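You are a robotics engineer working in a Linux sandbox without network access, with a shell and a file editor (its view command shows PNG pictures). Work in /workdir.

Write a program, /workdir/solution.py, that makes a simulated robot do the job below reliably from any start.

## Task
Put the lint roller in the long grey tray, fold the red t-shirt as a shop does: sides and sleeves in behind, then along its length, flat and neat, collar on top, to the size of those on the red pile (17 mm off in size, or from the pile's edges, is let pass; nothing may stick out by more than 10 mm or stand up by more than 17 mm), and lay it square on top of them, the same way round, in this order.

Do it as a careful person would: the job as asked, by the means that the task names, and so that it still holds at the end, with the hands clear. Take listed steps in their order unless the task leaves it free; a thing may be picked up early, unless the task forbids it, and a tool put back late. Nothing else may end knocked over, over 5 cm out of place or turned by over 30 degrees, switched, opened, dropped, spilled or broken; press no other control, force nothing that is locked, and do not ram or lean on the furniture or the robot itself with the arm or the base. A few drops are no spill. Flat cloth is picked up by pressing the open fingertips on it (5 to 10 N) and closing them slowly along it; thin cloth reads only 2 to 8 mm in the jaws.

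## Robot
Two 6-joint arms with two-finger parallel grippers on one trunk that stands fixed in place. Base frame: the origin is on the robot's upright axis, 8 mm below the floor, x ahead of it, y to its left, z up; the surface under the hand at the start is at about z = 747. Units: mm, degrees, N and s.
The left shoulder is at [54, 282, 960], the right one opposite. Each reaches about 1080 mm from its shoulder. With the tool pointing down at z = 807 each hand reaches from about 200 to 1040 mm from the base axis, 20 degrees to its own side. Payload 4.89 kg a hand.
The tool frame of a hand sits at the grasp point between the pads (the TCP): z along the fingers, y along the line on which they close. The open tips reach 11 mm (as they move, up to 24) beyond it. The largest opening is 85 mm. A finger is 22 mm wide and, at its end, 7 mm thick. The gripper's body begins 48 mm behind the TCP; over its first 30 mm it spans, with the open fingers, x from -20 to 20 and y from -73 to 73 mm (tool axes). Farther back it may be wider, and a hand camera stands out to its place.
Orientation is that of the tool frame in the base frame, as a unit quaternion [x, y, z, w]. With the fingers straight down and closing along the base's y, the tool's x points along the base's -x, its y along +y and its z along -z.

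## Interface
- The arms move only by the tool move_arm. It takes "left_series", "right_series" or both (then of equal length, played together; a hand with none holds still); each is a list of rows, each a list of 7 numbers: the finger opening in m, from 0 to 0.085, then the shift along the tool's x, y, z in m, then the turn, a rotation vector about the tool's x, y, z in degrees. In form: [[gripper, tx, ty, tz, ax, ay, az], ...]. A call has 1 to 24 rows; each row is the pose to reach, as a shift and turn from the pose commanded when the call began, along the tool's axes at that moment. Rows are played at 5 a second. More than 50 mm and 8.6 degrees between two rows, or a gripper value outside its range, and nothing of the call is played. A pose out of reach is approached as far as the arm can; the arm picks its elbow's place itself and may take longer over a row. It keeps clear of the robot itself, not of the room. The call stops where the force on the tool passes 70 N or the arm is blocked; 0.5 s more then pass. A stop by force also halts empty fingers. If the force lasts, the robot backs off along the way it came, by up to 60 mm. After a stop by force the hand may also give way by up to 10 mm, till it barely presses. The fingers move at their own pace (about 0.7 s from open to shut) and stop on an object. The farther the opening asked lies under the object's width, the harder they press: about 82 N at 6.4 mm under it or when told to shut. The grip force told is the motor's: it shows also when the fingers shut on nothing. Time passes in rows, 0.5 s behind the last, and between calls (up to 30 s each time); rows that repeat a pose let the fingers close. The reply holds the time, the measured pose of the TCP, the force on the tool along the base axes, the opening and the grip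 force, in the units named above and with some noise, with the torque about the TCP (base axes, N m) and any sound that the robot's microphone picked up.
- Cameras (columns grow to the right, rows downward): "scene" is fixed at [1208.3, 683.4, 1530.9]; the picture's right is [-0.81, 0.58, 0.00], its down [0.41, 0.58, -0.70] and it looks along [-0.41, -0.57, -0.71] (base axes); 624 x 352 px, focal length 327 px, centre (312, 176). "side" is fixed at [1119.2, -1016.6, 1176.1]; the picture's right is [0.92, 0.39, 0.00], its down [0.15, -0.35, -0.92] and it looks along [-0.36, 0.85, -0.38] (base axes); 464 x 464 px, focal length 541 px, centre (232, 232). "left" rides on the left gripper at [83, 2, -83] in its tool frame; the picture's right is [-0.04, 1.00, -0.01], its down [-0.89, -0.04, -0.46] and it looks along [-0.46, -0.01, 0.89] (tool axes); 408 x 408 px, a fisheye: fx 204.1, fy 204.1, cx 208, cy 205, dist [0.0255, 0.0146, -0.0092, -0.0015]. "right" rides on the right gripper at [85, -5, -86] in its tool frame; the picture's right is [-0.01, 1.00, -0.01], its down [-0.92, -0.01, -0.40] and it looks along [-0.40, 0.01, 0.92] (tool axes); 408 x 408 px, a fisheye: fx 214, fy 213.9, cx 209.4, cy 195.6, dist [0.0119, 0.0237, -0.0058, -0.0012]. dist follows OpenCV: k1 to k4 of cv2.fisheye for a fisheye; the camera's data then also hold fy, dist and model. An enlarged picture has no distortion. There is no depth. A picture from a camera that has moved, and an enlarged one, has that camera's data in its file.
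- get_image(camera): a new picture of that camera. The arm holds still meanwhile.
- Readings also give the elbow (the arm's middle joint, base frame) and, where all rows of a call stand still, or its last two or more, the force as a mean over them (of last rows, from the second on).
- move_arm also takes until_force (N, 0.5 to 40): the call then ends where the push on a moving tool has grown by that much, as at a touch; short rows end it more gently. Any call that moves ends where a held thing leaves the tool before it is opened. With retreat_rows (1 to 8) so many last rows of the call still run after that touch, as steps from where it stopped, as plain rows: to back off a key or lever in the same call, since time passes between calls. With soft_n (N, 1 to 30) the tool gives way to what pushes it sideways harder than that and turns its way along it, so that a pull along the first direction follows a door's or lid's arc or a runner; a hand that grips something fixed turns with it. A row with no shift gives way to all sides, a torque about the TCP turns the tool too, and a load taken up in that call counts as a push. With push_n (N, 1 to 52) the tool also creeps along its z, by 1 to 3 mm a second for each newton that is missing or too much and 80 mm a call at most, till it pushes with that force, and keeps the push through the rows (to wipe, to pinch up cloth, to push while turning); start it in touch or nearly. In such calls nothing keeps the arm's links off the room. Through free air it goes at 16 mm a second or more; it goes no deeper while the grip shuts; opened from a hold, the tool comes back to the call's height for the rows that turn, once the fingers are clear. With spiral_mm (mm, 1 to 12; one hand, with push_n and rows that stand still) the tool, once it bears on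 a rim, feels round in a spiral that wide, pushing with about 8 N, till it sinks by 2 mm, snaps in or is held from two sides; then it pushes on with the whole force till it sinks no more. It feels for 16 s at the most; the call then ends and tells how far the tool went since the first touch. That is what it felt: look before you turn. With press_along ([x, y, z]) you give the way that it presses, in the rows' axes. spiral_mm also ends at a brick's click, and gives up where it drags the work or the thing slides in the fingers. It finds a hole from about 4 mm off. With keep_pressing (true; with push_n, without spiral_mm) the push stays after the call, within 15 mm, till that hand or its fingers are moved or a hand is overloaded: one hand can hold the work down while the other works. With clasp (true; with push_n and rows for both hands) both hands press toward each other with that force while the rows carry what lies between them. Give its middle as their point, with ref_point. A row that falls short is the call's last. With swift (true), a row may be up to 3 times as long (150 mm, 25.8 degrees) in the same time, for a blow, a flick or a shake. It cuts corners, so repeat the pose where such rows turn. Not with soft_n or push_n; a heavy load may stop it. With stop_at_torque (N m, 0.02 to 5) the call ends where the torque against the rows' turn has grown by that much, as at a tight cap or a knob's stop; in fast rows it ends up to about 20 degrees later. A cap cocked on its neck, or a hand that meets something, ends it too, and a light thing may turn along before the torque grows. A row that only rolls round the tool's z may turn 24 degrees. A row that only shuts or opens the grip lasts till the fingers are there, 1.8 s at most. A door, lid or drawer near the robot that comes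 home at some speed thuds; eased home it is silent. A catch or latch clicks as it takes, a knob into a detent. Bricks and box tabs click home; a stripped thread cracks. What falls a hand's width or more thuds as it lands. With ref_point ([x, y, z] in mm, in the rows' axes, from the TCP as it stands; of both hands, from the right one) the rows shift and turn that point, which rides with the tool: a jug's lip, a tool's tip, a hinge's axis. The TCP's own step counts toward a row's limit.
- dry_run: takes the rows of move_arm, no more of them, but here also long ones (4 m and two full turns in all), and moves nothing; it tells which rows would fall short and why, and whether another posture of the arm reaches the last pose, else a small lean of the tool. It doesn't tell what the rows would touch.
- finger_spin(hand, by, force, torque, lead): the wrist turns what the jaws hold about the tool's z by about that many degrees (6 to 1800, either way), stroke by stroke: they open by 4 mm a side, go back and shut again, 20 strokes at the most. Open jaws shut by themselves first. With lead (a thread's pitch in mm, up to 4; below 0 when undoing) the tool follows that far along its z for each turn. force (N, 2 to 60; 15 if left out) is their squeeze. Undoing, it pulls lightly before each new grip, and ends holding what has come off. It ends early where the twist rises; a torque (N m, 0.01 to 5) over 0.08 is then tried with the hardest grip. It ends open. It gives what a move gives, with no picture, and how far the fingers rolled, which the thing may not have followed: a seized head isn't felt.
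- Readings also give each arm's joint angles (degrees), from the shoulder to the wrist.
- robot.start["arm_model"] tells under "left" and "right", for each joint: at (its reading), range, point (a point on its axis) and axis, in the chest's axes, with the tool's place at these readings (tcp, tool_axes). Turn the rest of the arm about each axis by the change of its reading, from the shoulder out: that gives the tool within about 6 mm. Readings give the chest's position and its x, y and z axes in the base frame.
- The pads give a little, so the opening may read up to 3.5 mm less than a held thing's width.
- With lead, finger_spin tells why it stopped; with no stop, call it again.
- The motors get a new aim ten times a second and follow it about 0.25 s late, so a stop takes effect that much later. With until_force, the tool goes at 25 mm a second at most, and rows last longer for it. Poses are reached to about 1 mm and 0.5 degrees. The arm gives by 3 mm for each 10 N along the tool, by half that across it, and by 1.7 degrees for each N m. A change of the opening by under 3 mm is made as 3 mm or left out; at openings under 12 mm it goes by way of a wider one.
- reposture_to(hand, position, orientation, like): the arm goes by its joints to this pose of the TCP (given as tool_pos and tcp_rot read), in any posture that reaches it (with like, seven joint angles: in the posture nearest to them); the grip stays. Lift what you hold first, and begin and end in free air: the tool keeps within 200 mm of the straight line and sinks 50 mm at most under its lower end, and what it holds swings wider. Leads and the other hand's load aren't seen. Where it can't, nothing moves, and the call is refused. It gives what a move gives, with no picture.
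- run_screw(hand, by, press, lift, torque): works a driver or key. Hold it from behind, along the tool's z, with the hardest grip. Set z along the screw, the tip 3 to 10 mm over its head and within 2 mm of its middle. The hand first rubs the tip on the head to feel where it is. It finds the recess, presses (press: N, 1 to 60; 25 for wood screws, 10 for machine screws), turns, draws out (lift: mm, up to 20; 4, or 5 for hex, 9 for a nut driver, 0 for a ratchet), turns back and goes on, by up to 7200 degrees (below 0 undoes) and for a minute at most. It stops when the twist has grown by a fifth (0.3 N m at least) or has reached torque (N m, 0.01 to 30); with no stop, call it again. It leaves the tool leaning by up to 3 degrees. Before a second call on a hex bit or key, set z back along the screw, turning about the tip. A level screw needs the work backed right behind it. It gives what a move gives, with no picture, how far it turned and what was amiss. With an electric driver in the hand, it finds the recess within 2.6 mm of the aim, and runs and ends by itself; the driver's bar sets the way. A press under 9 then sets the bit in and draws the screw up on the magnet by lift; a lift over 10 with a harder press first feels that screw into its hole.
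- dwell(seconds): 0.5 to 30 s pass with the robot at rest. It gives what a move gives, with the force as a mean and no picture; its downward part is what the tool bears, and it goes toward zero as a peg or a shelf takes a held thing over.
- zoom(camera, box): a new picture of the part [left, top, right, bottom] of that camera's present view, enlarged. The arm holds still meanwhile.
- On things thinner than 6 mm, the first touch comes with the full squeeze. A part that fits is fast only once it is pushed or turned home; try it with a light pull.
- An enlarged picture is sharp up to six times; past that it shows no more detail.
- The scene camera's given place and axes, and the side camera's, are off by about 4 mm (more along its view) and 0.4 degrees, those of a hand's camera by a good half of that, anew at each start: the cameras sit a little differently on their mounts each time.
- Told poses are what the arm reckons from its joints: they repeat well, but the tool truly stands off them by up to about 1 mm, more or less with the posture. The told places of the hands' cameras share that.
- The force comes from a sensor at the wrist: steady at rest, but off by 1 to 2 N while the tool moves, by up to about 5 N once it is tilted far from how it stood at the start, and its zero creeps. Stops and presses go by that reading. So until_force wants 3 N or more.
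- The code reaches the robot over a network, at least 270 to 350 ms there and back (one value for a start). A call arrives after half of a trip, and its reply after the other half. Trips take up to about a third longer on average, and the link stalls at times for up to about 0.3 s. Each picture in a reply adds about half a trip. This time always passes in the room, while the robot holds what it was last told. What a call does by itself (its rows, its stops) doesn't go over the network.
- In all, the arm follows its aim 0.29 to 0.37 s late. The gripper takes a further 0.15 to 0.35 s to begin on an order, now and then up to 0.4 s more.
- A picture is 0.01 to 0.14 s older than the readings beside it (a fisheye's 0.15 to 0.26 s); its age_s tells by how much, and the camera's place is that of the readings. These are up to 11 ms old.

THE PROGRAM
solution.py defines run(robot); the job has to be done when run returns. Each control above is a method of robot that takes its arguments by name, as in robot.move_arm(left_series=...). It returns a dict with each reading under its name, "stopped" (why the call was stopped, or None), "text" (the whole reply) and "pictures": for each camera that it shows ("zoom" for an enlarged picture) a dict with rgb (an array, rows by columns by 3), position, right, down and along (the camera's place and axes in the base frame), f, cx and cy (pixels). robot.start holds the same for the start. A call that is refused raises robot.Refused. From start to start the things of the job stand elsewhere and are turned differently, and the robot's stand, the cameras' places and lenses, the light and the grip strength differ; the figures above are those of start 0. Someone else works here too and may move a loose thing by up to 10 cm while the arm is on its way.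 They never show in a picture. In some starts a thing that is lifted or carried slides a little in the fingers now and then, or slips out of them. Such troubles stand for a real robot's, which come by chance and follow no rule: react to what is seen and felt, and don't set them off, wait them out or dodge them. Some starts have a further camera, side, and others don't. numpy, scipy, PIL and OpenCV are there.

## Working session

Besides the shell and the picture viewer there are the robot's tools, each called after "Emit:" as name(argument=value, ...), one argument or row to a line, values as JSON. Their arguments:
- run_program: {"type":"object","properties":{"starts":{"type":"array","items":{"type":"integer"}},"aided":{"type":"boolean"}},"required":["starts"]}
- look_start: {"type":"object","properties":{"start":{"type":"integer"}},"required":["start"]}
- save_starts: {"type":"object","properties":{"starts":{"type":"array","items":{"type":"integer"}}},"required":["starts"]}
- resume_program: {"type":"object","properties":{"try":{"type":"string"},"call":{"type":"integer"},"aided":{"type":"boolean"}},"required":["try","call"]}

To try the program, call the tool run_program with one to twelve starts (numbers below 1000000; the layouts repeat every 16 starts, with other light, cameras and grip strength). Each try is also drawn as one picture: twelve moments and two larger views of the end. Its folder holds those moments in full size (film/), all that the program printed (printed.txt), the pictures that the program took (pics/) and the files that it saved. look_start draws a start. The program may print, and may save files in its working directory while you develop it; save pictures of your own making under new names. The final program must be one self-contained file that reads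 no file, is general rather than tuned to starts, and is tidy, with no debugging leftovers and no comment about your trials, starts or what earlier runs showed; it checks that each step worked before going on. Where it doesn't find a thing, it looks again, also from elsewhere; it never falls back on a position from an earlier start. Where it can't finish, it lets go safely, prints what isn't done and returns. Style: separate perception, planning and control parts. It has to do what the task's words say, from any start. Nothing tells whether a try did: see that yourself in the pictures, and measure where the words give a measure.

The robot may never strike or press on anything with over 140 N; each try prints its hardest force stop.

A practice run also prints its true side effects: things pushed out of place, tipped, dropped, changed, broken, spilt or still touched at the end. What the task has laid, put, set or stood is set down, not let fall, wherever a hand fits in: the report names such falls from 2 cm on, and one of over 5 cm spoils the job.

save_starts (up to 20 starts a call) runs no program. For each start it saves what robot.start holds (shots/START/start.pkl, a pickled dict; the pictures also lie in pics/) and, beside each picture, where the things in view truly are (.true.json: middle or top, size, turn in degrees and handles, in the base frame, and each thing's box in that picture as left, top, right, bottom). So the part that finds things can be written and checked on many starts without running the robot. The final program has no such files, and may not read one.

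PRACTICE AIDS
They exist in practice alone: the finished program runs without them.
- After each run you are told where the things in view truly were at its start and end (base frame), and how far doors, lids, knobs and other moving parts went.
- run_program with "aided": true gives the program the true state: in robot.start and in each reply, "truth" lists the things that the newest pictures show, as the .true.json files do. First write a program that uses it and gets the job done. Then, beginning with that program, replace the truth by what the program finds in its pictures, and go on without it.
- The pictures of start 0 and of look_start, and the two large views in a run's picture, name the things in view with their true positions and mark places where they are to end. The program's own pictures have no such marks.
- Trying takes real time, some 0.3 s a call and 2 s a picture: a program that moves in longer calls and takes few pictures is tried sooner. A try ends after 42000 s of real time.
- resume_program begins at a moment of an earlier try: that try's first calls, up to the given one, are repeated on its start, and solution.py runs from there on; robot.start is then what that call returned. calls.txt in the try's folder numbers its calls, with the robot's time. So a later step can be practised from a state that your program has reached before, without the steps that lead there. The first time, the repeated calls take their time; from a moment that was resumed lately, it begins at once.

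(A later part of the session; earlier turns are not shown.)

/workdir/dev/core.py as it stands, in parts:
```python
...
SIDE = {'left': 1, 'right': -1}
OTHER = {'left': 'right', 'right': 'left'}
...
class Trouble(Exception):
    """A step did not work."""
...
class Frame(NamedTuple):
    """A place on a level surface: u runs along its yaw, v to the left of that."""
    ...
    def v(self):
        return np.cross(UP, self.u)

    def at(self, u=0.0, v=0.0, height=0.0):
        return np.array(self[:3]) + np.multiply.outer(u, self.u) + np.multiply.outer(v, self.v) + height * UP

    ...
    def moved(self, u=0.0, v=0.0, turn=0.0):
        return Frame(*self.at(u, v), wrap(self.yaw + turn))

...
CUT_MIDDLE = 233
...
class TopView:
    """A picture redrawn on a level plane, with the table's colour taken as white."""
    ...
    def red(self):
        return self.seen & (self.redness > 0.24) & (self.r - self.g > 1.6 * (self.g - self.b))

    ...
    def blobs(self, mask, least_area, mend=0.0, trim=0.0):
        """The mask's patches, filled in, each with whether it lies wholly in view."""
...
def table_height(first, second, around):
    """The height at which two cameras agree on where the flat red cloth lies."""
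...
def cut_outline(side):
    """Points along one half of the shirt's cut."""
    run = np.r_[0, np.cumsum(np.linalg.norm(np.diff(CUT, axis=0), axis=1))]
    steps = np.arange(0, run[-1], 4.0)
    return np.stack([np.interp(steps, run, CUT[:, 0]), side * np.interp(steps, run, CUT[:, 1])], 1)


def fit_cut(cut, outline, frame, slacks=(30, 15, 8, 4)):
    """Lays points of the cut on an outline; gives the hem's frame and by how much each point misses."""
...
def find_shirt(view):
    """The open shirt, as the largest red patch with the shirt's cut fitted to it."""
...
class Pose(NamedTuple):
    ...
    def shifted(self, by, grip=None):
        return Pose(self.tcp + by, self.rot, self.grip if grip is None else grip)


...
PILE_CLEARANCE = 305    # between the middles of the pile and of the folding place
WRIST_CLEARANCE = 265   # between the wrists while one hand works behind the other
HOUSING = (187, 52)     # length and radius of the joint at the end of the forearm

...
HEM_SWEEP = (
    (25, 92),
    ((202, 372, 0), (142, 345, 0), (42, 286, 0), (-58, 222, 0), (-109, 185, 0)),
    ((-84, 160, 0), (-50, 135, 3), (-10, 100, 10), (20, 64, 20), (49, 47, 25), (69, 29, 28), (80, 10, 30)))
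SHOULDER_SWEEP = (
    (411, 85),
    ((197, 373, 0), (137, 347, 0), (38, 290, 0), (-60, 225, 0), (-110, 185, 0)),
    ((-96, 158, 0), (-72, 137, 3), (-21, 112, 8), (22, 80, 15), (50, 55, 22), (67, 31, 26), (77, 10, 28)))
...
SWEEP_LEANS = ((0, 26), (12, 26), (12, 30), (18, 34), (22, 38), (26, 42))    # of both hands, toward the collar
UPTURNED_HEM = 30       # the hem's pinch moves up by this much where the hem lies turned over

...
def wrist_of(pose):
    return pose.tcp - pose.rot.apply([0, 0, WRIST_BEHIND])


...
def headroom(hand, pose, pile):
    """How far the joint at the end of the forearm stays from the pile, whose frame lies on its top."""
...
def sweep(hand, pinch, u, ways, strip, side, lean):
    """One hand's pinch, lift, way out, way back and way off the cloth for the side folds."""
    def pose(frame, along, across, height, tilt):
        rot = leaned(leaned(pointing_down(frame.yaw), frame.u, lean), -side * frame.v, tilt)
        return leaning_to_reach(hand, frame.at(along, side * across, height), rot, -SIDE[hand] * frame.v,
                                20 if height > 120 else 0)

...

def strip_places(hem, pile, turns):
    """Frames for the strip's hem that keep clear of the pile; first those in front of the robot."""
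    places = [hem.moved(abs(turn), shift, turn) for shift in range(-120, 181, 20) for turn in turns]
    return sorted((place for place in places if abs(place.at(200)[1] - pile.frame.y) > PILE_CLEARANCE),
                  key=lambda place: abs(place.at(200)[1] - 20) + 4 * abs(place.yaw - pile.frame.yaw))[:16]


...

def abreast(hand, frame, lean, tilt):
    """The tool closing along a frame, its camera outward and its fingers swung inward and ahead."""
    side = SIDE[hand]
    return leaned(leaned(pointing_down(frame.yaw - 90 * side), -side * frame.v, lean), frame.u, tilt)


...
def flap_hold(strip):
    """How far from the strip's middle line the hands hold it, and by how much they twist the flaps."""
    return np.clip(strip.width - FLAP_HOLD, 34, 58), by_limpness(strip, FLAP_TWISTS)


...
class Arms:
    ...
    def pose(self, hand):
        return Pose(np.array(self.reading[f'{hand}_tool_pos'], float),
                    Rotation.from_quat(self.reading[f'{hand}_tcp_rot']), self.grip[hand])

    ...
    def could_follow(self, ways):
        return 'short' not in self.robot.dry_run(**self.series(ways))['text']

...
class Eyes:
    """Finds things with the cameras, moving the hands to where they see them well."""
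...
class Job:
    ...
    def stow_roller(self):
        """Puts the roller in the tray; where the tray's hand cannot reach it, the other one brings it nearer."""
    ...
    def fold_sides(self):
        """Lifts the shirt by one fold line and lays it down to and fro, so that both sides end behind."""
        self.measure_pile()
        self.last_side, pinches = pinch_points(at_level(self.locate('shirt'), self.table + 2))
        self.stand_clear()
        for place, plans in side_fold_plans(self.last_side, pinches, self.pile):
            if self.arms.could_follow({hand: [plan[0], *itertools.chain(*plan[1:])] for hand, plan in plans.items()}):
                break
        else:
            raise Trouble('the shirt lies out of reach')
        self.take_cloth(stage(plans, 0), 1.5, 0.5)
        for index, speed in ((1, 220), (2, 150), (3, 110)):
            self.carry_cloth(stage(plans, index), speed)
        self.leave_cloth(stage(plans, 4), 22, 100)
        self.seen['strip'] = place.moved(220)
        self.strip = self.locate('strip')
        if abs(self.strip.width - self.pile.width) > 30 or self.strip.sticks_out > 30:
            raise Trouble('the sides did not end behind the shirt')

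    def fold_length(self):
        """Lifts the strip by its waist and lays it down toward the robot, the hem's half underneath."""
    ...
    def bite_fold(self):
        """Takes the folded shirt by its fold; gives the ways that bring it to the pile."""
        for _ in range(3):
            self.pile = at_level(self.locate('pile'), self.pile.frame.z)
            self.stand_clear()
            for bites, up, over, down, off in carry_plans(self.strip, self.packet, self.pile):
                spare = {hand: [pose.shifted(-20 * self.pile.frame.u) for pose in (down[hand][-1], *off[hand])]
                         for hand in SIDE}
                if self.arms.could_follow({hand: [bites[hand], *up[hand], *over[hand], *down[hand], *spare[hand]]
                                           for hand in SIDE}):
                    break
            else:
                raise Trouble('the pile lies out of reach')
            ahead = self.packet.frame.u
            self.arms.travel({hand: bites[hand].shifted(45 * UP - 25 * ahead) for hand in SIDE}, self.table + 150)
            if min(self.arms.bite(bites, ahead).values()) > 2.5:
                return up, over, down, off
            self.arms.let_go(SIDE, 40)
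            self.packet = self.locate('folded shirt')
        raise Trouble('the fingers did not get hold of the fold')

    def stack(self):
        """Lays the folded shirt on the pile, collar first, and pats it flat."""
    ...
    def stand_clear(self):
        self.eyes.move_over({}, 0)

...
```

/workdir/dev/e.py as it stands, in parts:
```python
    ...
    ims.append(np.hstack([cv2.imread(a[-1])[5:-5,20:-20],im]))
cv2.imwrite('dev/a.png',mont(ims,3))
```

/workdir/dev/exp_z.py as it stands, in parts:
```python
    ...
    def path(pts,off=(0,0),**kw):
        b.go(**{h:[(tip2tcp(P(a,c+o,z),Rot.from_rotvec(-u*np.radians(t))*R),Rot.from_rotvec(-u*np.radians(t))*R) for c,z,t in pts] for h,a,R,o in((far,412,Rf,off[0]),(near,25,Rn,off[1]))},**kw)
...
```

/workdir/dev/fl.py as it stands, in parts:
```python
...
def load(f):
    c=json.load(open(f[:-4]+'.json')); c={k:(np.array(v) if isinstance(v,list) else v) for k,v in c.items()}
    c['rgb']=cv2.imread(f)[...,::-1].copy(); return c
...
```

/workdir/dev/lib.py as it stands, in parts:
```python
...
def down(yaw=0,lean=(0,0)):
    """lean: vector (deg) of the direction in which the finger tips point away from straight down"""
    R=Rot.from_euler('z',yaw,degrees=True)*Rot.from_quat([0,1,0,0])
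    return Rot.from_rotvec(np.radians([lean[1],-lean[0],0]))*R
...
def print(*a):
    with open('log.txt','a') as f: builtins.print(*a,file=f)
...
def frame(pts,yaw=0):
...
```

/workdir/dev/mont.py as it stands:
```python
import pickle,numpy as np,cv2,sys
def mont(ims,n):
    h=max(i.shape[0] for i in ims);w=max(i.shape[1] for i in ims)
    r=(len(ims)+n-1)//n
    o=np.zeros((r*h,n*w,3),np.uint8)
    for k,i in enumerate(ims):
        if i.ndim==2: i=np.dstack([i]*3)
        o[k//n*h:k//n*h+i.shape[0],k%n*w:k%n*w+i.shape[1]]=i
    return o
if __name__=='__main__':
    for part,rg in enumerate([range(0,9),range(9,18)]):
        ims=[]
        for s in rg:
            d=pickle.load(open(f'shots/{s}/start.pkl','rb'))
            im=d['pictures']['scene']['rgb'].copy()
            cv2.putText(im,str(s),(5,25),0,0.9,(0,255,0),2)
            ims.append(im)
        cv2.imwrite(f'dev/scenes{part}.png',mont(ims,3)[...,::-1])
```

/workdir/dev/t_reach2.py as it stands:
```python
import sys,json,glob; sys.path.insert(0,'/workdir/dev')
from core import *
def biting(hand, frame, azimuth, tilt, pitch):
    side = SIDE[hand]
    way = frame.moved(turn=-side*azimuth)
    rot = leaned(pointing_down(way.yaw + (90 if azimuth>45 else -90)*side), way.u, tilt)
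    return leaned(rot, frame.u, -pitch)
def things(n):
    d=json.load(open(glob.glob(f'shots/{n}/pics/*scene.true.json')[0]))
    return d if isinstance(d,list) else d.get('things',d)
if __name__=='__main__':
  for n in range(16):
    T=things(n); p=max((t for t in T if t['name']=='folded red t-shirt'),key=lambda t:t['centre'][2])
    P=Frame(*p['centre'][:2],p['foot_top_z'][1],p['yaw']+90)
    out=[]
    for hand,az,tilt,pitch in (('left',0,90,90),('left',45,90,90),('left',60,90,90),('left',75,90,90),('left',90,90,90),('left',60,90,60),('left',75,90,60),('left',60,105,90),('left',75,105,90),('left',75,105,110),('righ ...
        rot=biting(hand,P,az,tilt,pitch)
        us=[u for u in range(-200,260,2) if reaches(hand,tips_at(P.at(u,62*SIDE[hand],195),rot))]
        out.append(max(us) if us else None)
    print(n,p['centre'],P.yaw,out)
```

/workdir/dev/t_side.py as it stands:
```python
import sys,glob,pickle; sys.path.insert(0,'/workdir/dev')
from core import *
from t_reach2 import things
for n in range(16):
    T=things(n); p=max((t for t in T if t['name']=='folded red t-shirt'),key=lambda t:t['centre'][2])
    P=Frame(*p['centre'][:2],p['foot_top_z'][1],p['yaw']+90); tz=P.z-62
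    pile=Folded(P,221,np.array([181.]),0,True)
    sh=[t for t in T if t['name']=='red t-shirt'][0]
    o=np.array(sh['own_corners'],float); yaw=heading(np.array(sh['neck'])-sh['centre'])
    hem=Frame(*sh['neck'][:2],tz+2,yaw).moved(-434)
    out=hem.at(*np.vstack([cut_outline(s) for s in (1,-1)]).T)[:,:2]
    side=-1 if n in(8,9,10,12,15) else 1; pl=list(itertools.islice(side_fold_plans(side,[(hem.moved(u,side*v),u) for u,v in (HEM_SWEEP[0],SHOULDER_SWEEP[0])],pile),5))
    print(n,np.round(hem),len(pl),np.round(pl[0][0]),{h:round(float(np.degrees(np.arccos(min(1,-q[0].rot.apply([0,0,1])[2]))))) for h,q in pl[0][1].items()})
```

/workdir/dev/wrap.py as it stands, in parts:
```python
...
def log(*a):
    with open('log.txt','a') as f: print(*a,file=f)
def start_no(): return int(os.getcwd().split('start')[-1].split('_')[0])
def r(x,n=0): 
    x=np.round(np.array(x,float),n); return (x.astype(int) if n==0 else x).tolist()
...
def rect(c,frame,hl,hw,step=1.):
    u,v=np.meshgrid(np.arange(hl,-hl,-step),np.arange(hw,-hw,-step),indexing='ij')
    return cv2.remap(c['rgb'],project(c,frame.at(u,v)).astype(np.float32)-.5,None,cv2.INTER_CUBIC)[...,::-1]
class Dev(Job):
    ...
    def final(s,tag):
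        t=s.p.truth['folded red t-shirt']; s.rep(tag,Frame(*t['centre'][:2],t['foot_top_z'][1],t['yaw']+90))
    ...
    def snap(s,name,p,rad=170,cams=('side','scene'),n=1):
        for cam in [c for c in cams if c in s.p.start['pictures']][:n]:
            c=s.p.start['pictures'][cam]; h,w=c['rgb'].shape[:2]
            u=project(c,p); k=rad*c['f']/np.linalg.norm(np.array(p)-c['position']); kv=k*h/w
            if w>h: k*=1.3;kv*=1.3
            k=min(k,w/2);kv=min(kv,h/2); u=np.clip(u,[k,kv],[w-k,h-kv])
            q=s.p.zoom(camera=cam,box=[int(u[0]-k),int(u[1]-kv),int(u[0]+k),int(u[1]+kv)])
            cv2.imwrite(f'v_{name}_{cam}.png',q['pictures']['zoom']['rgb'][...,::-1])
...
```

```bash
cd /workdir && python - <<'E'
s=open('dev/core.py').read()
a=s.index('def strip_places'); b=s.index('def abreast(')
new='''def strip_places(hem, pile):
    """Frames for the strip's hem that keep clear of the pile; first those square in front of the robot."""
    places = [hem.moved(abs(turn), shift, turn) for shift in range(-120, 181, 20) for turn in STRIP_TURNS]
    return sorted((place for place in places if abs(place.at(200)[1] - pile.frame.y) > PILE_CLEARANCE),
                  key=lambda place: abs(place.at(200)[1] - 20) + 4 * abs(place.yaw - pile.frame.yaw))[:16]


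def side_fold_plans(side, pinches, pile):
    """Frames for the strip, each with the hands' sweeps; first those in which the hands lean the least."""
    hem = pinches[0][0].moved(-pinches[0][1], -side * HEM_SWEEP[0][1])
    for leans, strip, far in itertools.product(SWEEP_LEANS, strip_places(hem, pile), SIDE):
        try:
            plans = {hand: sweep(hand, *pinch, ways[1:], strip, side, lean) for hand, pinch, ways, lean
                     in zip((OTHER[far], far), pinches, (HEM_SWEEP, SHOULDER_SWEEP), leans)}
        except Trouble:
            continue
        apart = np.linalg.norm(wrist_of(plans['left'][0]) - wrist_of(plans['right'][0]))
        room = min(headroom(hand, pose, pile) for hand, plan in plans.items() for pose in (plan[0], *plan[3]))
        if apart > WRIST_CLEARANCE and room > 10:
            yield strip, plans


def with_spare_room(plans, strip):
    """The sweeps as whole ways, on which the hand at the hem comes back closer to the other arm than planned."""
    near = min(plans, key=lambda hand: plans[hand][0].tcp[0])
    ways = {}
    for hand, (start, lift, out, back, off) in plans.items():
        closer = -SPARE_ROOM * (hand == near) * SIDE[hand] * strip.v
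        ways[hand] = [start, *lift, *out, *(pose.shifted(closer) for pose in back + off)]
    return ways


'''
s=s[:a]+new+s[b:]
s=s.replace("""            if self.arms.could_follow({hand: [plan[0], *itertools.chain(*plan[1:])] for hand, plan in plans.items()}):""","""            if self.arms.could_follow(with_spare_room(plans, place)):""")
s=s.replace("""HOUSING = (187, 52) ""","""SPARE_ROOM = 20         # a way counts as free if a dry run passes with a hand this much closer to the robot
HOUSING = (187, 52) """)
s=s.replace("""UPTURNED_HEM = 30 ""","""STRIP_TURNS = (-7, 0, 7)
UPTURNED_HEM = 30 """)
s=s.replace("pose.shifted(-20 * self.pile.frame.u) for pose in (down[hand][-1], *off[hand])]\n                         for hand in SIDE}","pose.shifted(-SPARE_ROOM * self.pile.frame.u) for pose in (down[hand][-1], *off[hand])]\n                         for hand in SIDE}")
open('dev/core.py','w').write(s)
E
awk 'length>120' dev/core.py; python dev/t_side.py
cat > dev/exp_025.py <<'E'
import sys; sys.path.insert(0,'/workdir/dev')
from wrap import *
import core
@guarded
def run(robot):
    if start_no() in (300,280,316,328):
        core.STRIP_TURNS=(0,); core.SPARE_ROOM=12
        sw=core.sweep; OFF=core.SWEEP_OFF
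        def sweep2(hand,pinch,u,ways,strip,side,lean):
            if u>200:
                if hand=='left': raise Trouble('no')
                return sw(hand,pinch,u,ways,strip,side,lean)
            sc=lambda w:[(a,h,t*.6) for a,h,t in w]
            core.SWEEP_OFF=sc(OFF)
            try: return sw(hand,pinch,u,[sc(w) for w in ways],strip,side,lean)
            finally: core.SWEEP_OFF=OFF
        core.sweep=sweep2
    j=Dev(robot)
    j.stow_roller(); j.fold_sides(); core.SPARE_ROOM=20; log('VAR',j.last_side,r(flap_hold(j.strip))); j.fold_length()
    try: j.stack()
    except Trouble as t: log('note',t)
    j.final('END'); j.stand_clear()
E
cp dev/exp_025.py solution.py
```

```text
0 [550. -32. 750.   1.] 5 [549.  28. 750.   1.] {'right': 0, 'left': 26}
1 [532. -41. 739.  10.] 5 [528. -21. 739.  10.] {'right': 0, 'left': 26}
2 [502. -25. 738.  -1.] 5 [502.  15. 738.  -1.] {'right': 0, 'left': 26}
3 [531.  69. 733.   6.] 5 [540. -11. 733.   6.] {'right': 0, 'left': 26}
4 [527. -15. 738.  -3.] 5 [537.  45. 738. -10.] {'right': 0, 'left': 26}
5 [541. -71. 733.  -1.] 5 [542.  29. 733.  -1.] {'right': 0, 'left': 26}
6 [522.  42. 736.   2.] 5 [529.  42. 736.  -5.] {'right': 0, 'left': 26}
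7 [538. -48. 747.   2.] 5 [542.  52. 747.  -5.] {'right': 0, 'left': 26}
8 [528.   6. 747.   8.] 5 [538. -13. 747.   1.] {'left': 0, 'right': 26}
9 [527. -11. 741.  -0.] 5 [527.   9. 741.  -0.] {'left': 0, 'right': 26}
10 [544.  59. 739.  -3.] 5 [540.  -1. 739.  -3.] {'left': 0, 'right': 26}
11 [558. -65. 744.   3.] 5 [559.  75. 744.  -4.] {'right': 0, 'left': 26}
12 [524. -14. 746.  10.] 5 [531. -12. 746.   3.] {'left': 0, 'right': 26}
13 [535.  33. 749.   5.] 5 [542.  34. 749.  -2.] {'right': 0, 'left': 26}
14 [561.  46. 752.   1.] 5 [561.  66. 752.   1.] {'right': 0, 'left': 26}
15 [547. -61. 750.   5.] 5 [552. -41. 750.  -2.] {'left': 0, 'right': 26}
```

Emit:
run_program(
  starts=[300,280,316,328,332,348,364,344,335,351,337,339],
  aided=true,
)

```text
start 300: the program ran to its end; ended at 231 s after 93 calls; force stops 0; side effects: none; picture: runs/025_start300/film.png
truly, at the start (base frame, mm): lint roller middle [671.0, 373.0, 765.0], turned 26.0 degrees; roller tray top [898.0, -414.0, 747.0], turned -110.0 degrees; red t-shirt middle [763.0, 28.0, 746.0], its own corners (two of the hem, then the upper outer ends) [[518.0, 169.0, 745.0], [552.0, -163.0, 745.0], [910.0, -200.0, 745.0], [860.0, 280.0, 745.0]], the middle of its top edge [952.0, 61.0, 745.0], 100% lying open; folded red t-shirt middle [648.0, -343.0, 795.0], turned -95.0 degrees; folded red t-shirt middle [646.0, -347.0, 774.0], turned -94.0 degrees; folded red t-shirt middle [652.0, -355.0, 753.0], turned -96.0 degrees; long grey tray middle [898.0, -414.0, 755.0], turned -110.0 degrees
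truly, at the end (base frame, mm): lint roller middle [896.0, -411.0, 768.0], turned -20.0 degrees; roller tray top [898.0, -414.0, 747.0], turned -110.0 degrees; red t-shirt middle [639.0, -342.0, 817.0], its own corners (two of the hem, then the upper outer ends) [[738.0, -334.0, 812.0], [728.0, -361.0, 811.0], [691.0, -284.0, 820.0], [695.0, -376.0, 817.0]], the middle of its top edge [750.0, -362.0, 807.0], 27% lying open; folded red t-shirt middle [646.0, -343.0, 795.0], turned -95.0 degrees; folded red t-shirt middle [644.0, -346.0, 774.0], turned -94.0 degrees; folded red t-shirt middle [650.0, -354.0, 753.0], turned -96.0 degrees

start 280: the program ran to its end; ended at 139 s after 66 calls; force stops 0; side effects: child tee is still touched; picture: runs/025_start280/film.png
truly, at the start (base frame, mm): lint roller middle [711.0, 377.0, 765.0], turned -70.0 degrees; roller tray top [940.0, -331.0, 748.0], turned -83.0 degrees; red t-shirt middle [769.0, 39.0, 747.0], its own corners (two of the hem, then the upper outer ends) [[516.0, 172.0, 746.0], [567.0, -158.0, 747.0], [923.0, -187.0, 746.0], [865.0, 287.0, 745.0]], the middle of its top edge [958.0, 65.0, 762.0], 100% lying open; folded red t-shirt middle [685.0, -410.0, 796.0], turned -93.0 degrees; folded red t-shirt middle [684.0, -416.0, 775.0], turned -92.0 degrees; folded red t-shirt middle [690.0, -424.0, 754.0], turned -95.0 degrees
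truly, at the end (base frame, mm): lint roller middle [938.0, -332.0, 769.0], turned -173.0 degrees; roller tray top [940.0, -331.0, 748.0], turned -83.0 degrees; red t-shirt middle [780.0, 15.0, 751.0], its own corners (two of the hem, then the upper outer ends) [[551.0, 7.0, 746.0], [555.0, -42.0, 746.0], [872.0, 104.0, 751.0], [903.0, -10.0, 745.0]], the middle of its top edge [978.0, 35.0, 746.0], 53% lying open; long grey tray middle [940.0, -331.0, 757.0], turned -83.0 degrees; folded red t-shirt middle [684.0, -416.0, 775.0], turned -92.0 degrees; folded red t-shirt middle [685.0, -410.0, 796.0], turned -93.0 degrees; folded red t-shirt middle [690.0, -424.0, 754.0], turned -95.0 degrees
EXC

start 316: the program ran to its end; ended at 230 s after 98 calls; force stops 0; side effects: none; picture: runs/025_start316/film.png
truly, at the start (base frame, mm): lint roller middle [671.0, 373.0, 765.0], turned 26.0 degrees; roller tray top [898.0, -414.0, 747.0], turned -110.0 degrees; red t-shirt middle [763.0, 28.0, 746.0], its own corners (two of the hem, then the upper outer ends) [[518.0, 169.0, 745.0], [552.0, -163.0, 745.0], [910.0, -200.0, 745.0], [860.0, 280.0, 745.0]], the middle of its top edge [952.0, 61.0, 745.0], 100% lying open; folded red t-shirt middle [648.0, -343.0, 795.0], turned -95.0 degrees; folded red t-shirt middle [646.0, -347.0, 774.0], turned -94.0 degrees; folded red t-shirt middle [652.0, -355.0, 753.0], turned -96.0 degrees
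truly, at the end (base frame, mm): lint roller middle [900.0, -409.0, 768.0], turned -21.0 degrees; roller tray top [898.0, -414.0, 747.0], turned -110.0 degrees; red t-shirt middle [642.0, -339.0, 817.0], its own corners (two of the hem, then the upper outer ends) [[748.0, -328.0, 813.0], [741.0, -351.0, 818.0], [690.0, -279.0, 819.0], [692.0, -367.0, 814.0]], the middle of its top edge [748.0, -363.0, 817.0], 27% lying open; folded red t-shirt middle [643.0, -342.0, 795.0], turned -94.0 degrees; folded red t-shirt middle [644.0, -346.0, 774.0], turned -94.0 degrees; folded red t-shirt middle [650.0, -354.0, 753.0], turned -96.0 degrees

start 328: the program ran to its end; ended at 130 s after 63 calls; force stops 0; side effects: child tee is still touched; picture: runs/025_start328/film.png
truly, at the start (base frame, mm): lint roller middle [711.0, 377.0, 765.0], turned -70.0 degrees; roller tray top [940.0, -331.0, 748.0], turned -83.0 degrees; red t-shirt middle [769.0, 39.0, 747.0], its own corners (two of the hem, then the upper outer ends) [[516.0, 172.0, 746.0], [567.0, -158.0, 747.0], [923.0, -187.0, 746.0], [865.0, 287.0, 745.0]], the middle of its top edge [958.0, 65.0, 762.0], 100% lying open; folded red t-shirt middle [685.0, -410.0, 796.0], turned -93.0 degrees; folded red t-shirt middle [684.0, -416.0, 775.0], turned -92.0 degrees; folded red t-shirt middle [690.0, -424.0, 754.0], turned -95.0 degrees; child shirts carton middle [1047.0, 459.0, 839.0], turned -83.0 degrees
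truly, at the end (base frame, mm): lint roller middle [941.0, -337.0, 769.0], turned -173.0 degrees; roller tray top [941.0, -331.0, 748.0], turned -83.0 degrees; red t-shirt middle [789.0, -68.0, 758.0], its own corners (two of the hem, then the upper outer ends) [[561.0, -92.0, 746.0], [565.0, -139.0, 746.0], [885.0, 11.0, 753.0], [880.0, -127.0, 745.0]], the middle of its top edge [983.0, -30.0, 750.0], 46% lying open; long grey tray middle [941.0, -331.0, 757.0], turned -83.0 degrees; folded red t-shirt middle [684.0, -416.0, 775.0], turned -92.0 degrees; folded red t-shirt middle [686.0, -411.0, 796.0], turned -93.0 degrees; folded red t-shirt middle [690.0, -424.0, 754.0], turned -95.0 degrees; child shirts carton middle [1124.0, -473.0, 839.0], turned -89.0 degrees
EXC

start 332: the program ran to its end; ended at 241 s after 97 calls; force stops 0; side effects: none; picture: runs/025_start332/film.png
truly, at the start (base frame, mm): lint roller middle [671.0, 373.0, 765.0], turned 26.0 degrees; roller tray top [898.0, -414.0, 747.0], turned -110.0 degrees; red t-shirt middle [763.0, 28.0, 746.0], its own corners (two of the hem, then the upper outer ends) [[518.0, 169.0, 745.0], [552.0, -163.0, 745.0], [910.0, -200.0, 745.0], [860.0, 280.0, 745.0]], the middle of its top edge [952.0, 61.0, 745.0], 100% lying open; folded red t-shirt middle [648.0, -343.0, 795.0], turned -95.0 degrees; folded red t-shirt middle [646.0, -347.0, 774.0], turned -94.0 degrees; folded red t-shirt middle [652.0, -355.0, 753.0], turned -96.0 degrees
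truly, at the end (base frame, mm): lint roller middle [900.0, -405.0, 768.0], turned -20.0 degrees; roller tray top [898.0, -414.0, 747.0], turned -110.0 degrees; red t-shirt middle [639.0, -339.0, 817.0], its own corners (two of the hem, then the upper outer ends) [[735.0, -337.0, 818.0], [733.0, -359.0, 819.0], [674.0, -265.0, 823.0], [693.0, -372.0, 815.0]], the middle of its top edge [751.0, -357.0, 811.0], 27% lying open; folded red t-shirt middle [647.0, -343.0, 795.0], turned -95.0 degrees; folded red t-shirt middle [646.0, -347.0, 774.0], turned -94.0 degrees; folded red t-shirt middle [652.0, -355.0, 753.0], turned -96.0 degrees

start 348: the program ran to its end; ended at 242 s after 97 calls; force stops 0; side effects: none; picture: runs/025_start348/film.png
truly, at the start (base frame, mm): lint roller middle [671.0, 373.0, 765.0], turned 26.0 degrees; roller tray top [898.0, -414.0, 747.0], turned -110.0 degrees; red t-shirt middle [763.0, 28.0, 746.0], its own corners (two of the hem, then the upper outer ends) [[518.0, 169.0, 745.0], [552.0, -163.0, 745.0], [910.0, -200.0, 745.0], [860.0, 280.0, 745.0]], the middle of its top edge [952.0, 61.0, 745.0], 100% lying open; folded red t-shirt middle [648.0, -343.0, 795.0], turned -95.0 degrees; folded red t-shirt middle [646.0, -347.0, 774.0], turned -94.0 degrees; folded red t-shirt middle [652.0, -355.0, 753.0], turned -96.0 degrees; child shirts carton middle [1070.0, 418.0, 847.0], turned -87.0 degrees
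truly, at the end (base frame, mm): lint roller middle [899.0, -410.0, 768.0], turned -20.0 degrees; roller tray top [898.0, -414.0, 747.0], turned -110.0 degrees; red t-shirt middle [635.0, -338.0, 817.0], its own corners (two of the hem, then the upper outer ends) [[730.0, -328.0, 816.0], [731.0, -366.0, 813.0], [675.0, -280.0, 820.0], [708.0, -350.0, 813.0]], the middle of its top edge [747.0, -361.0, 812.0], 29% lying open; folded red t-shirt middle [642.0, -342.0, 795.0], turned -94.0 degrees; folded red t-shirt middle [641.0, -345.0, 774.0], turned -93.0 degrees; folded red t-shirt middle [646.0, -353.0, 753.0], turned -95.0 degrees

start 364: the program ran to its end; ended at 226 s after 95 calls; force stops 0; side effects: none; picture: runs/025_start364/film.png
truly, at the start (base frame, mm): lint roller middle [671.0, 373.0, 765.0], turned 26.0 degrees; roller tray top [898.0, -414.0, 747.0], turned -110.0 degrees; red t-shirt middle [763.0, 28.0, 746.0], its own corners (two of the hem, then the upper outer ends) [[518.0, 169.0, 745.0], [552.0, -163.0, 745.0], [910.0, -200.0, 745.0], [860.0, 280.0, 745.0]], the middle of its top edge [952.0, 61.0, 745.0], 100% lying open; folded red t-shirt middle [648.0, -343.0, 795.0], turned -95.0 degrees; folded red t-shirt middle [646.0, -347.0, 774.0], turned -94.0 degrees; folded red t-shirt middle [652.0, -355.0, 753.0], turned -96.0 degrees; long grey tray middle [898.0, -414.0, 755.0], turned -110.0 degrees
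truly, at the end (base frame, mm): lint roller middle [898.0, -412.0, 768.0], turned -19.0 degrees; roller tray top [898.0, -414.0, 747.0], turned -110.0 degrees; red t-shirt middle [645.0, -339.0, 817.0], its own corners (two of the hem, then the upper outer ends) [[749.0, -329.0, 816.0], [751.0, -367.0, 810.0], [681.0, -284.0, 820.0], [701.0, -364.0, 815.0]], the middle of its top edge [752.0, -355.0, 819.0], 28% lying open; folded red t-shirt middle [647.0, -343.0, 795.0], turned -95.0 degrees; folded red t-shirt middle [646.0, -347.0, 774.0], turned -94.0 degrees; folded red t-shirt middle [652.0, -355.0, 753.0], turned -96.0 degrees

start 344: the program ran to its end; ended at 272 s after 114 calls; force stops 0; side effects: none; picture: runs/025_start344/film.png
truly, at the start (base frame, mm): lint roller middle [711.0, 377.0, 765.0], turned -70.0 degrees; roller tray top [940.0, -331.0, 748.0], turned -83.0 degrees; red t-shirt middle [769.0, 39.0, 747.0], its own corners (two of the hem, then the upper outer ends) [[516.0, 171.0, 746.0], [567.0, -158.0, 747.0], [923.0, -187.0, 746.0], [865.0, 287.0, 745.0]], the middle of its top edge [958.0, 65.0, 762.0], 100% lying open; folded red t-shirt middle [685.0, -410.0, 796.0], turned -93.0 degrees; folded red t-shirt middle [684.0, -416.0, 775.0], turned -92.0 degrees; folded red t-shirt middle [690.0, -424.0, 754.0], turned -95.0 degrees
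truly, at the end (base frame, mm): lint roller middle [937.0, -337.0, 769.0], turned -173.0 degrees; roller tray top [940.0, -331.0, 748.0], turned -83.0 degrees; red t-shirt middle [671.0, -406.0, 818.0], its own corners (two of the hem, then the upper outer ends) [[775.0, -399.0, 816.0], [767.0, -422.0, 817.0], [703.0, -340.0, 822.0], [726.0, -469.0, 817.0]], the middle of its top edge [785.0, -404.0, 818.0], 26% lying open; folded red t-shirt middle [678.0, -410.0, 796.0], turned -92.0 degrees; folded red t-shirt middle [684.0, -416.0, 775.0], turned -92.0 degrees; folded red t-shirt middle [690.0, -424.0, 754.0], turned -95.0 degrees

start 335: the program ran to its end; ended at 229 s after 97 calls; force stops 0; side effects: none; picture: runs/025_start335/film.png
truly, at the start (base frame, mm): lint roller middle [733.0, 326.0, 769.0], turned 88.0 degrees; roller tray top [893.0, -474.0, 751.0], turned -95.0 degrees; red t-shirt middle [786.0, -39.0, 750.0], its own corners (two of the hem, then the upper outer ends) [[555.0, 125.0, 749.0], [559.0, -209.0, 749.0], [912.0, -277.0, 749.0], [906.0, 201.0, 749.0]], the middle of its top edge [979.0, -21.0, 749.0], 100% lying open; folded red t-shirt middle [617.0, -436.0, 799.0], turned -100.0 degrees; folded red t-shirt middle [615.0, -439.0, 778.0], turned -99.0 degrees; folded red t-shirt middle [620.0, -448.0, 757.0], turned -102.0 degrees
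truly, at the end (base frame, mm): lint roller middle [890.0, -463.0, 773.0], turned -5.0 degrees; roller tray top [892.0, -474.0, 751.0], turned -95.0 degrees; red t-shirt middle [610.0, -433.0, 821.0], its own corners (two of the hem, then the upper outer ends) [[713.0, -435.0, 817.0], [703.0, -493.0, 819.0], [658.0, -387.0, 823.0], [666.0, -472.0, 821.0]], the middle of its top edge [717.0, -458.0, 817.0], 29% lying open; folded red t-shirt middle [616.0, -436.0, 799.0], turned -100.0 degrees; folded red t-shirt middle [615.0, -439.0, 778.0], turned -99.0 degrees; folded red t-shirt middle [619.0, -448.0, 757.0], turned -102.0 degrees

start 351: the program ran to its end; ended at 223 s after 96 calls; force stops 0; side effects: none; picture: runs/025_start351/film.png
truly, at the start (base frame, mm): lint roller middle [733.0, 326.0, 769.0], turned 88.0 degrees; roller tray top [893.0, -474.0, 751.0], turned -95.0 degrees; red t-shirt middle [786.0, -39.0, 750.0], its own corners (two of the hem, then the upper outer ends) [[555.0, 125.0, 749.0], [559.0, -209.0, 749.0], [912.0, -277.0, 749.0], [906.0, 201.0, 749.0]], the middle of its top edge [979.0, -21.0, 749.0], 100% lying open; folded red t-shirt middle [617.0, -436.0, 799.0], turned -100.0 degrees; folded red t-shirt middle [615.0, -439.0, 778.0], turned -99.0 degrees; folded red t-shirt middle [620.0, -448.0, 757.0], turned -102.0 degrees; long grey tray middle [893.0, -474.0, 760.0], turned -95.0 degrees
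truly, at the end (base frame, mm): lint roller middle [892.0, -466.0, 773.0], turned -5.0 degrees; roller tray top [893.0, -474.0, 751.0], turned -95.0 degrees; red t-shirt middle [607.0, -431.0, 823.0], its own corners (two of the hem, then the upper outer ends) [[701.0, -448.0, 820.0], [686.0, -459.0, 824.0], [656.0, -380.0, 824.0], [656.0, -481.0, 821.0]], the middle of its top edge [717.0, -449.0, 812.0], 27% lying open; folded red t-shirt middle [617.0, -436.0, 799.0], turned -100.0 degrees; folded red t-shirt middle [615.0, -439.0, 778.0], turned -99.0 degrees; folded red t-shirt middle [620.0, -448.0, 757.0], turned -102.0 degrees

start 337: the program ran to its end; ended at 271 s after 117 calls; force stops 0; side effects: none; picture: runs/025_start337/film.png
truly, at the start (base frame, mm): lint roller middle [579.0, 355.0, 758.0], turned -37.0 degrees; roller tray top [939.0, -402.0, 740.0], turned -91.0 degrees; red t-shirt middle [759.0, 0.0, 739.0], its own corners (two of the hem, then the upper outer ends) [[502.0, 122.0, 738.0], [561.0, -205.0, 739.0], [917.0, -228.0, 739.0], [827.0, 268.0, 739.0]], the middle of its top edge [959.0, 36.0, 738.0], 100% lying open; folded red t-shirt middle [675.0, -421.0, 788.0], turned -80.0 degrees; folded red t-shirt middle [676.0, -416.0, 767.0], turned -79.0 degrees; folded red t-shirt middle [683.0, -423.0, 746.0], turned -82.0 degrees; child shirts carton middle [1010.0, 440.0, 831.0], turned -87.0 degrees; long grey tray middle [939.0, -402.0, 749.0], turned -91.0 degrees
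truly, at the end (base frame, mm): lint roller middle [938.0, -406.0, 762.0], turned 179.0 degrees; roller tray top [939.0, -402.0, 740.0], turned -91.0 degrees; red t-shirt middle [659.0, -426.0, 811.0], its own corners (two of the hem, then the upper outer ends) [[759.0, -375.0, 806.0], [756.0, -408.0, 810.0], [692.0, -365.0, 808.0], [696.0, -485.0, 814.0]], the middle of its top edge [770.0, -412.0, 808.0], 27% lying open; folded red t-shirt middle [673.0, -421.0, 788.0], turned -80.0 degrees; folded red t-shirt middle [673.0, -417.0, 767.0], turned -79.0 degrees; folded red t-shirt middle [681.0, -423.0, 746.0], turned -82.0 degrees

start 339: the program ran to its end; ended at 80 s after 52 calls; force stops 0; side effects: none; picture: runs/025_start339/film.png
truly, at the start (base frame, mm): lint roller middle [599.0, 416.0, 753.0], turned -118.0 degrees; roller tray top [866.0, -334.0, 735.0], turned -97.0 degrees; red t-shirt middle [766.0, 94.0, 734.0], its own corners (two of the hem, then the upper outer ends) [[512.0, 225.0, 733.0], [682.0, 47.0, 737.0], [907.0, -146.0, 733.0], [844.0, 354.0, 733.0]], the middle of its top edge [963.0, 115.0, 733.0], 98% lying open; folded red t-shirt middle [660.0, -309.0, 783.0], turned -82.0 degrees; folded red t-shirt middle [661.0, -304.0, 762.0], turned -80.0 degrees; folded red t-shirt middle [668.0, -311.0, 741.0], turned -83.0 degrees; long grey tray middle [866.0, -334.0, 743.0], turned -97.0 degrees
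truly, at the end (base frame, mm): lint roller middle [599.0, 416.0, 753.0], turned -118.0 degrees; roller tray top [866.0, -334.0, 735.0], turned -97.0 degrees; red t-shirt middle [766.0, 94.0, 734.0], its own corners (two of the hem, then the upper outer ends) [[512.0, 225.0, 733.0], [682.0, 47.0, 737.0], [907.0, -146.0, 733.0], [844.0, 354.0, 733.0]], the middle of its top edge [963.0, 115.0, 733.0], 98% lying open; folded red t-shirt middle [660.0, -309.0, 783.0], turned -82.0 degrees; folded red t-shirt middle [661.0, -304.0, 762.0], turned -80.0 degrees; folded red t-shirt middle [668.0, -311.0, 741.0], turned -83.0 degrees
EXC
```

```bash
cd /workdir; python dev/sw.py 025; python dev/e.py 025; for s in 280 328; do echo == $s; tail -2 runs/025_start$s/log.txt | cut -c1-200; tail -2 runs/025_start$s/moves.txt | cut -c1-380; done; echo == 339; cut -c1-200 runs/025_start339/log.txt | grep -v "^    "
```

```text
025 337 L1 s+1 W175,168 hem lo-12 up27 slv lo63 up-68 nk-4 g[2.7, 3.3] turn1 shift19 d374>374
025 344 L8 s-1 W176,157 hem lo-10 up23 slv lo79 up-70 nk-11 g[4.1, 3.3] turn8 shift61 d374>375
025 300 L12 s-1 W177,162 hem lo-25 up22 slv lo45 up-72 nk1 g[2.8, 3.1] turn1 shift34 d373>382
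025 316 L12 s-1 W177,167 hem lo-22 up14 slv lo41 up-74 nk3 g[4.4, 4.0] turn1 shift35 d375>383
025 332 L12 s-1 W177,168 hem lo-16 up18 slv lo33 up-71 nk4 g[2.5, 3.6] turn8 shift22 d369>379
025 348 L12 s-1 W169,171 hem lo-17 up16 slv lo52 up-75 nk3 g[3.2, 4.0] turn8 shift41 d372>381
025 364 L12 s-1 W183,174 hem lo-31 up24 slv lo37 up-69 nk0 g[4.1, 3.2] turn8 shift21 d370>377
025 335 L15 s-1 W187,173 hem lo-25 up35 slv lo61 up-70 nk-2 g[2.7, 2.7] turn8 shift-17 d372>375
025 351 L15 s-1 W167,172 hem lo5 up26 slv lo54 up-61 nk2 g[3.1, 4.1] turn8 shift2 d375>378
280 !.FellShort: a hand fell short of its way
300 |436[177,172,162]o6 -1 [34,5] |229[160,171,177]o6 |229[166,182,195]o8 t29 hem[91,17][83,-11] nk[105,-10] [[-100,79],[-108,-74],[96,-99],[87,96]]
316 |433[177,173,167]o3 -1 [34,6] |222[158,169,183]o8 |226[161,183,191]o7 t28 hem[104,21][98,-2] nk[106,-14] [[-98,77],[-102,-68],[98,-93],[86,100]]
328 !.FellShort: a hand fell short of its way
332 |441[177,174,168]o5 -1 [34,5] |233[171,175,184]o6 |234[169,181,190]o7 t29 hem[87,14][87,-8] nk[105,-5] [[-106,82],[-104,-81],[104,-83],[87,99]]
335 |435[187,186,173]o2 -1 [40,9] |231[174,180,187]o6 |232[175,195,208]o9 t27 hem[95,18][96,-41] nk[103,-4] [[-103,83],[-107,-85],[96,-94],[88,104]]
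337 |436[175,175,168]o2 1 [34,6] |223[170,169,170]o2 |234[170,183,187]o5 t31 hem[93,30][84,-2] nk[97,-8] [[90,81],[-109,83],[-105,-87],[91,-96]]
339 !core.Trouble: the shirt was not found
344 |434[176,169,157]o4 -1 [34,4] |231[162,164,164]o2 |231[161,172,180]o6 t29 hem[97,14][89,-9] nk[107,10] [[-101,80],[-105,-81],[102,-79],[94,98]]
348 |440[169,179,171]o3 -1 [34,6] |232[180,188,201]o9 |232[178,199,208]o7 t31 hem[87,20][90,-18] nk[106,-12] [[-105,85],[-110,-75],[97,-97],[85,104]]
351 |445[167,174,172]o2 -1 [34,4] |239[169,177,182]o3 |236[171,186,194]o4 t34 hem[85,3][72,-11] nk[101,5] [[-105,75],[-107,-84],[98,-83],[92,104]]
364 |439[183,181,174]o2 -1 [36,8] |229[181,184,187]o5 |231[178,195,202]o4 t28 hem[100,23][106,-15] nk[106,-3] [[-100,88],[-97,-91],[98,-91],[84,110]]
== 280
core.FellShort: a hand fell short of its way

65 [138] rt356 l:[580.3, -109.3, 779.9] g21.6 F[0.7, -0.8, 1.6] r:[953.8, -36.2, 787.2] g21.9 F[0.2, -0.5, -0.8]  
66 [139] rt369 l:[582.1, -112.7, 785.4] g21.6 F[0.0, -0.9, 1.3] r:[957.6, -54.2, 785.1] g21.9 F[0.2, -0.4, -0.8]  ['left hand out of reach, approached as far as the arm can: row 1 (row 1: the arm would meet the other arm; short by 4.0 mm and 0.0 degrees)']
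== 328
core.FellShort: a hand fell short of its way

62 [126] rt311 l:[565.1, -1.8, 955.1] g3.2 F[0.1, 0.1, 0.0] r:[939.1, 60.7, 951.8] g3.7 F[-1.7, 0.5, -0.1]  
63 [130] rt359 l:[592.6, -171.5, 808.2] g3.2 F[0.2, 0.5, -0.5] r:[965.7, -109.7, 814.4] g3.7 F[-2.3, 0.3, -1.2]  ['right hand out of reach, approached as far as the arm can: row 12 (row 12: the arm would meet the other arm; short by 6.0 mm and 1.0 degrees)']
== 339
Traceback (most recent call last):
  File "/workdir/dev/wrap.py", line 76, in run
  File "solution.py", line 19, in run
  File "/workdir/dev/core.py", line 900, in stow_roller
  File "/workdir/dev/core.py", line 894, in look_around
  File "/workdir/dev/wrap.py", line 43, in locate
  File "/workdir/dev/core.py", line 885, in locate
  File "/workdir/dev/core.py", line 856, in locate
core.Trouble: the shirt was not found
```

```bash
cd /workdir; ls runs/025_start339/*.pkl | wc -l; cat > dev/t339.py <<'E'
import sys,glob,pickle; sys.path.insert(0,'/workdir/dev')
from wrap import *
from mont import mont
ims=[]
fs=sorted(glob.glob('runs/025_start339/c*.pkl'))
cs=[pickle.load(open(f,'rb'))[0] for f in fs[:2]]
z=table_height(*cs,Eyes.WORK); print('table',z)
for f in fs[:7]:
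    c,T=pickle.load(open(f,'rb'))
    F=Frame(766,94,z+3); v=TopView(c,F,330,330)
    s=find_shirt(v)
    if s:
        cut=np.vstack([cut_outline(k) for k in (1,-1)]); m=fit_cut(cut,s.outline,s.frame.moved(-CUT_MIDDLE),(4,))[1]
        print(f[-22:],r(c['position']),r(s.frame),s.whole,np.mean(m<10),[w for b,w in v.blobs(v.red,85000,mend=5)])
    else: print(f[-22:],None,v.red.sum())
    ims.append(cv2.resize(np.hstack([rect(c,F,330,330),np.dstack([v.red[::-1,::-1]*255]*3).astype(np.uint8)]),None,fx=.5,fy=.5))
cv2.imwrite('dev/a.png',mont(ims[:4],2))
E
python dev/t339.py; for s in 280 328; do grep "^ dry" runs/025_start$s/log.txt | cut -c1-130; grep -n dry runs/025_start$s/calls.txt | tail -2 | cut -c1-300; done
```

```text
29
table 742.0
339/c002_left_left.pkl [692, 324, 1186] [755, 85, 745, 6] True 0.6146788990825688 [True]
9/c003_right_right.pkl [695, -334, 1187] [752, 86, 745, 9] False 0.47477064220183485 [False]
339/c005_left_left.pkl [710, 79, 1182] [754, 81, 745, 7] False 0.5756880733944955 [False]
339/c007_left_left.pkl [709, 75, 1181] [753, 81, 745, 7] False 0.573394495412844 [False]
339/c009_left_left.pkl [709, 74, 1182] [753, 81, 745, 7] False 0.5756880733944955 [False]
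339/c011_left_left.pkl [691, 324, 1182] [754, 86, 745, 6] True 0.5986238532110092 [True]
9/c012_right_right.pkl [695, -336, 1183] [751, 86, 745, 9] False 0.47477064220183485 [False]
 dry left hand would fall short: row 17 (row 17: the arm would meet the other arm; short by 9.0 mm and 1.0 degrees; another postur
 dry left hand would fall short: row 17, 18 (row 17: the arm would meet the other arm; short by 8.0 mm and 1.0 degrees; another po
 dry left hand would fall short: row 17, 18 (row 17: the arm would meet the other arm; short by 7.0 mm and 1.0 degrees; another po
 dry right hand would fall short: row 15, 16, 17 (row 15: the arm would meet the other arm; short by 28.0 mm and 4.0 degrees; anot
55:55 108.0 s dry_run
56:56 108.5 s dry_run
 dry left hand would fall short: row 15, 17, 18 (row 15: the arm would meet the other arm; short by 7.0 mm and 0.0 degrees; anothe
 dry left hand would fall short: row 17, 18 (row 17: the arm would meet the other arm; short by 7.0 mm and 1.0 degrees; another po
 dry left hand would fall short: row 17, 18 (row 17: the arm would meet the other arm; short by 7.0 mm and 1.0 degrees; another po
54:54 102.7 s dry_run
55:55 103.0 s dry_run
```

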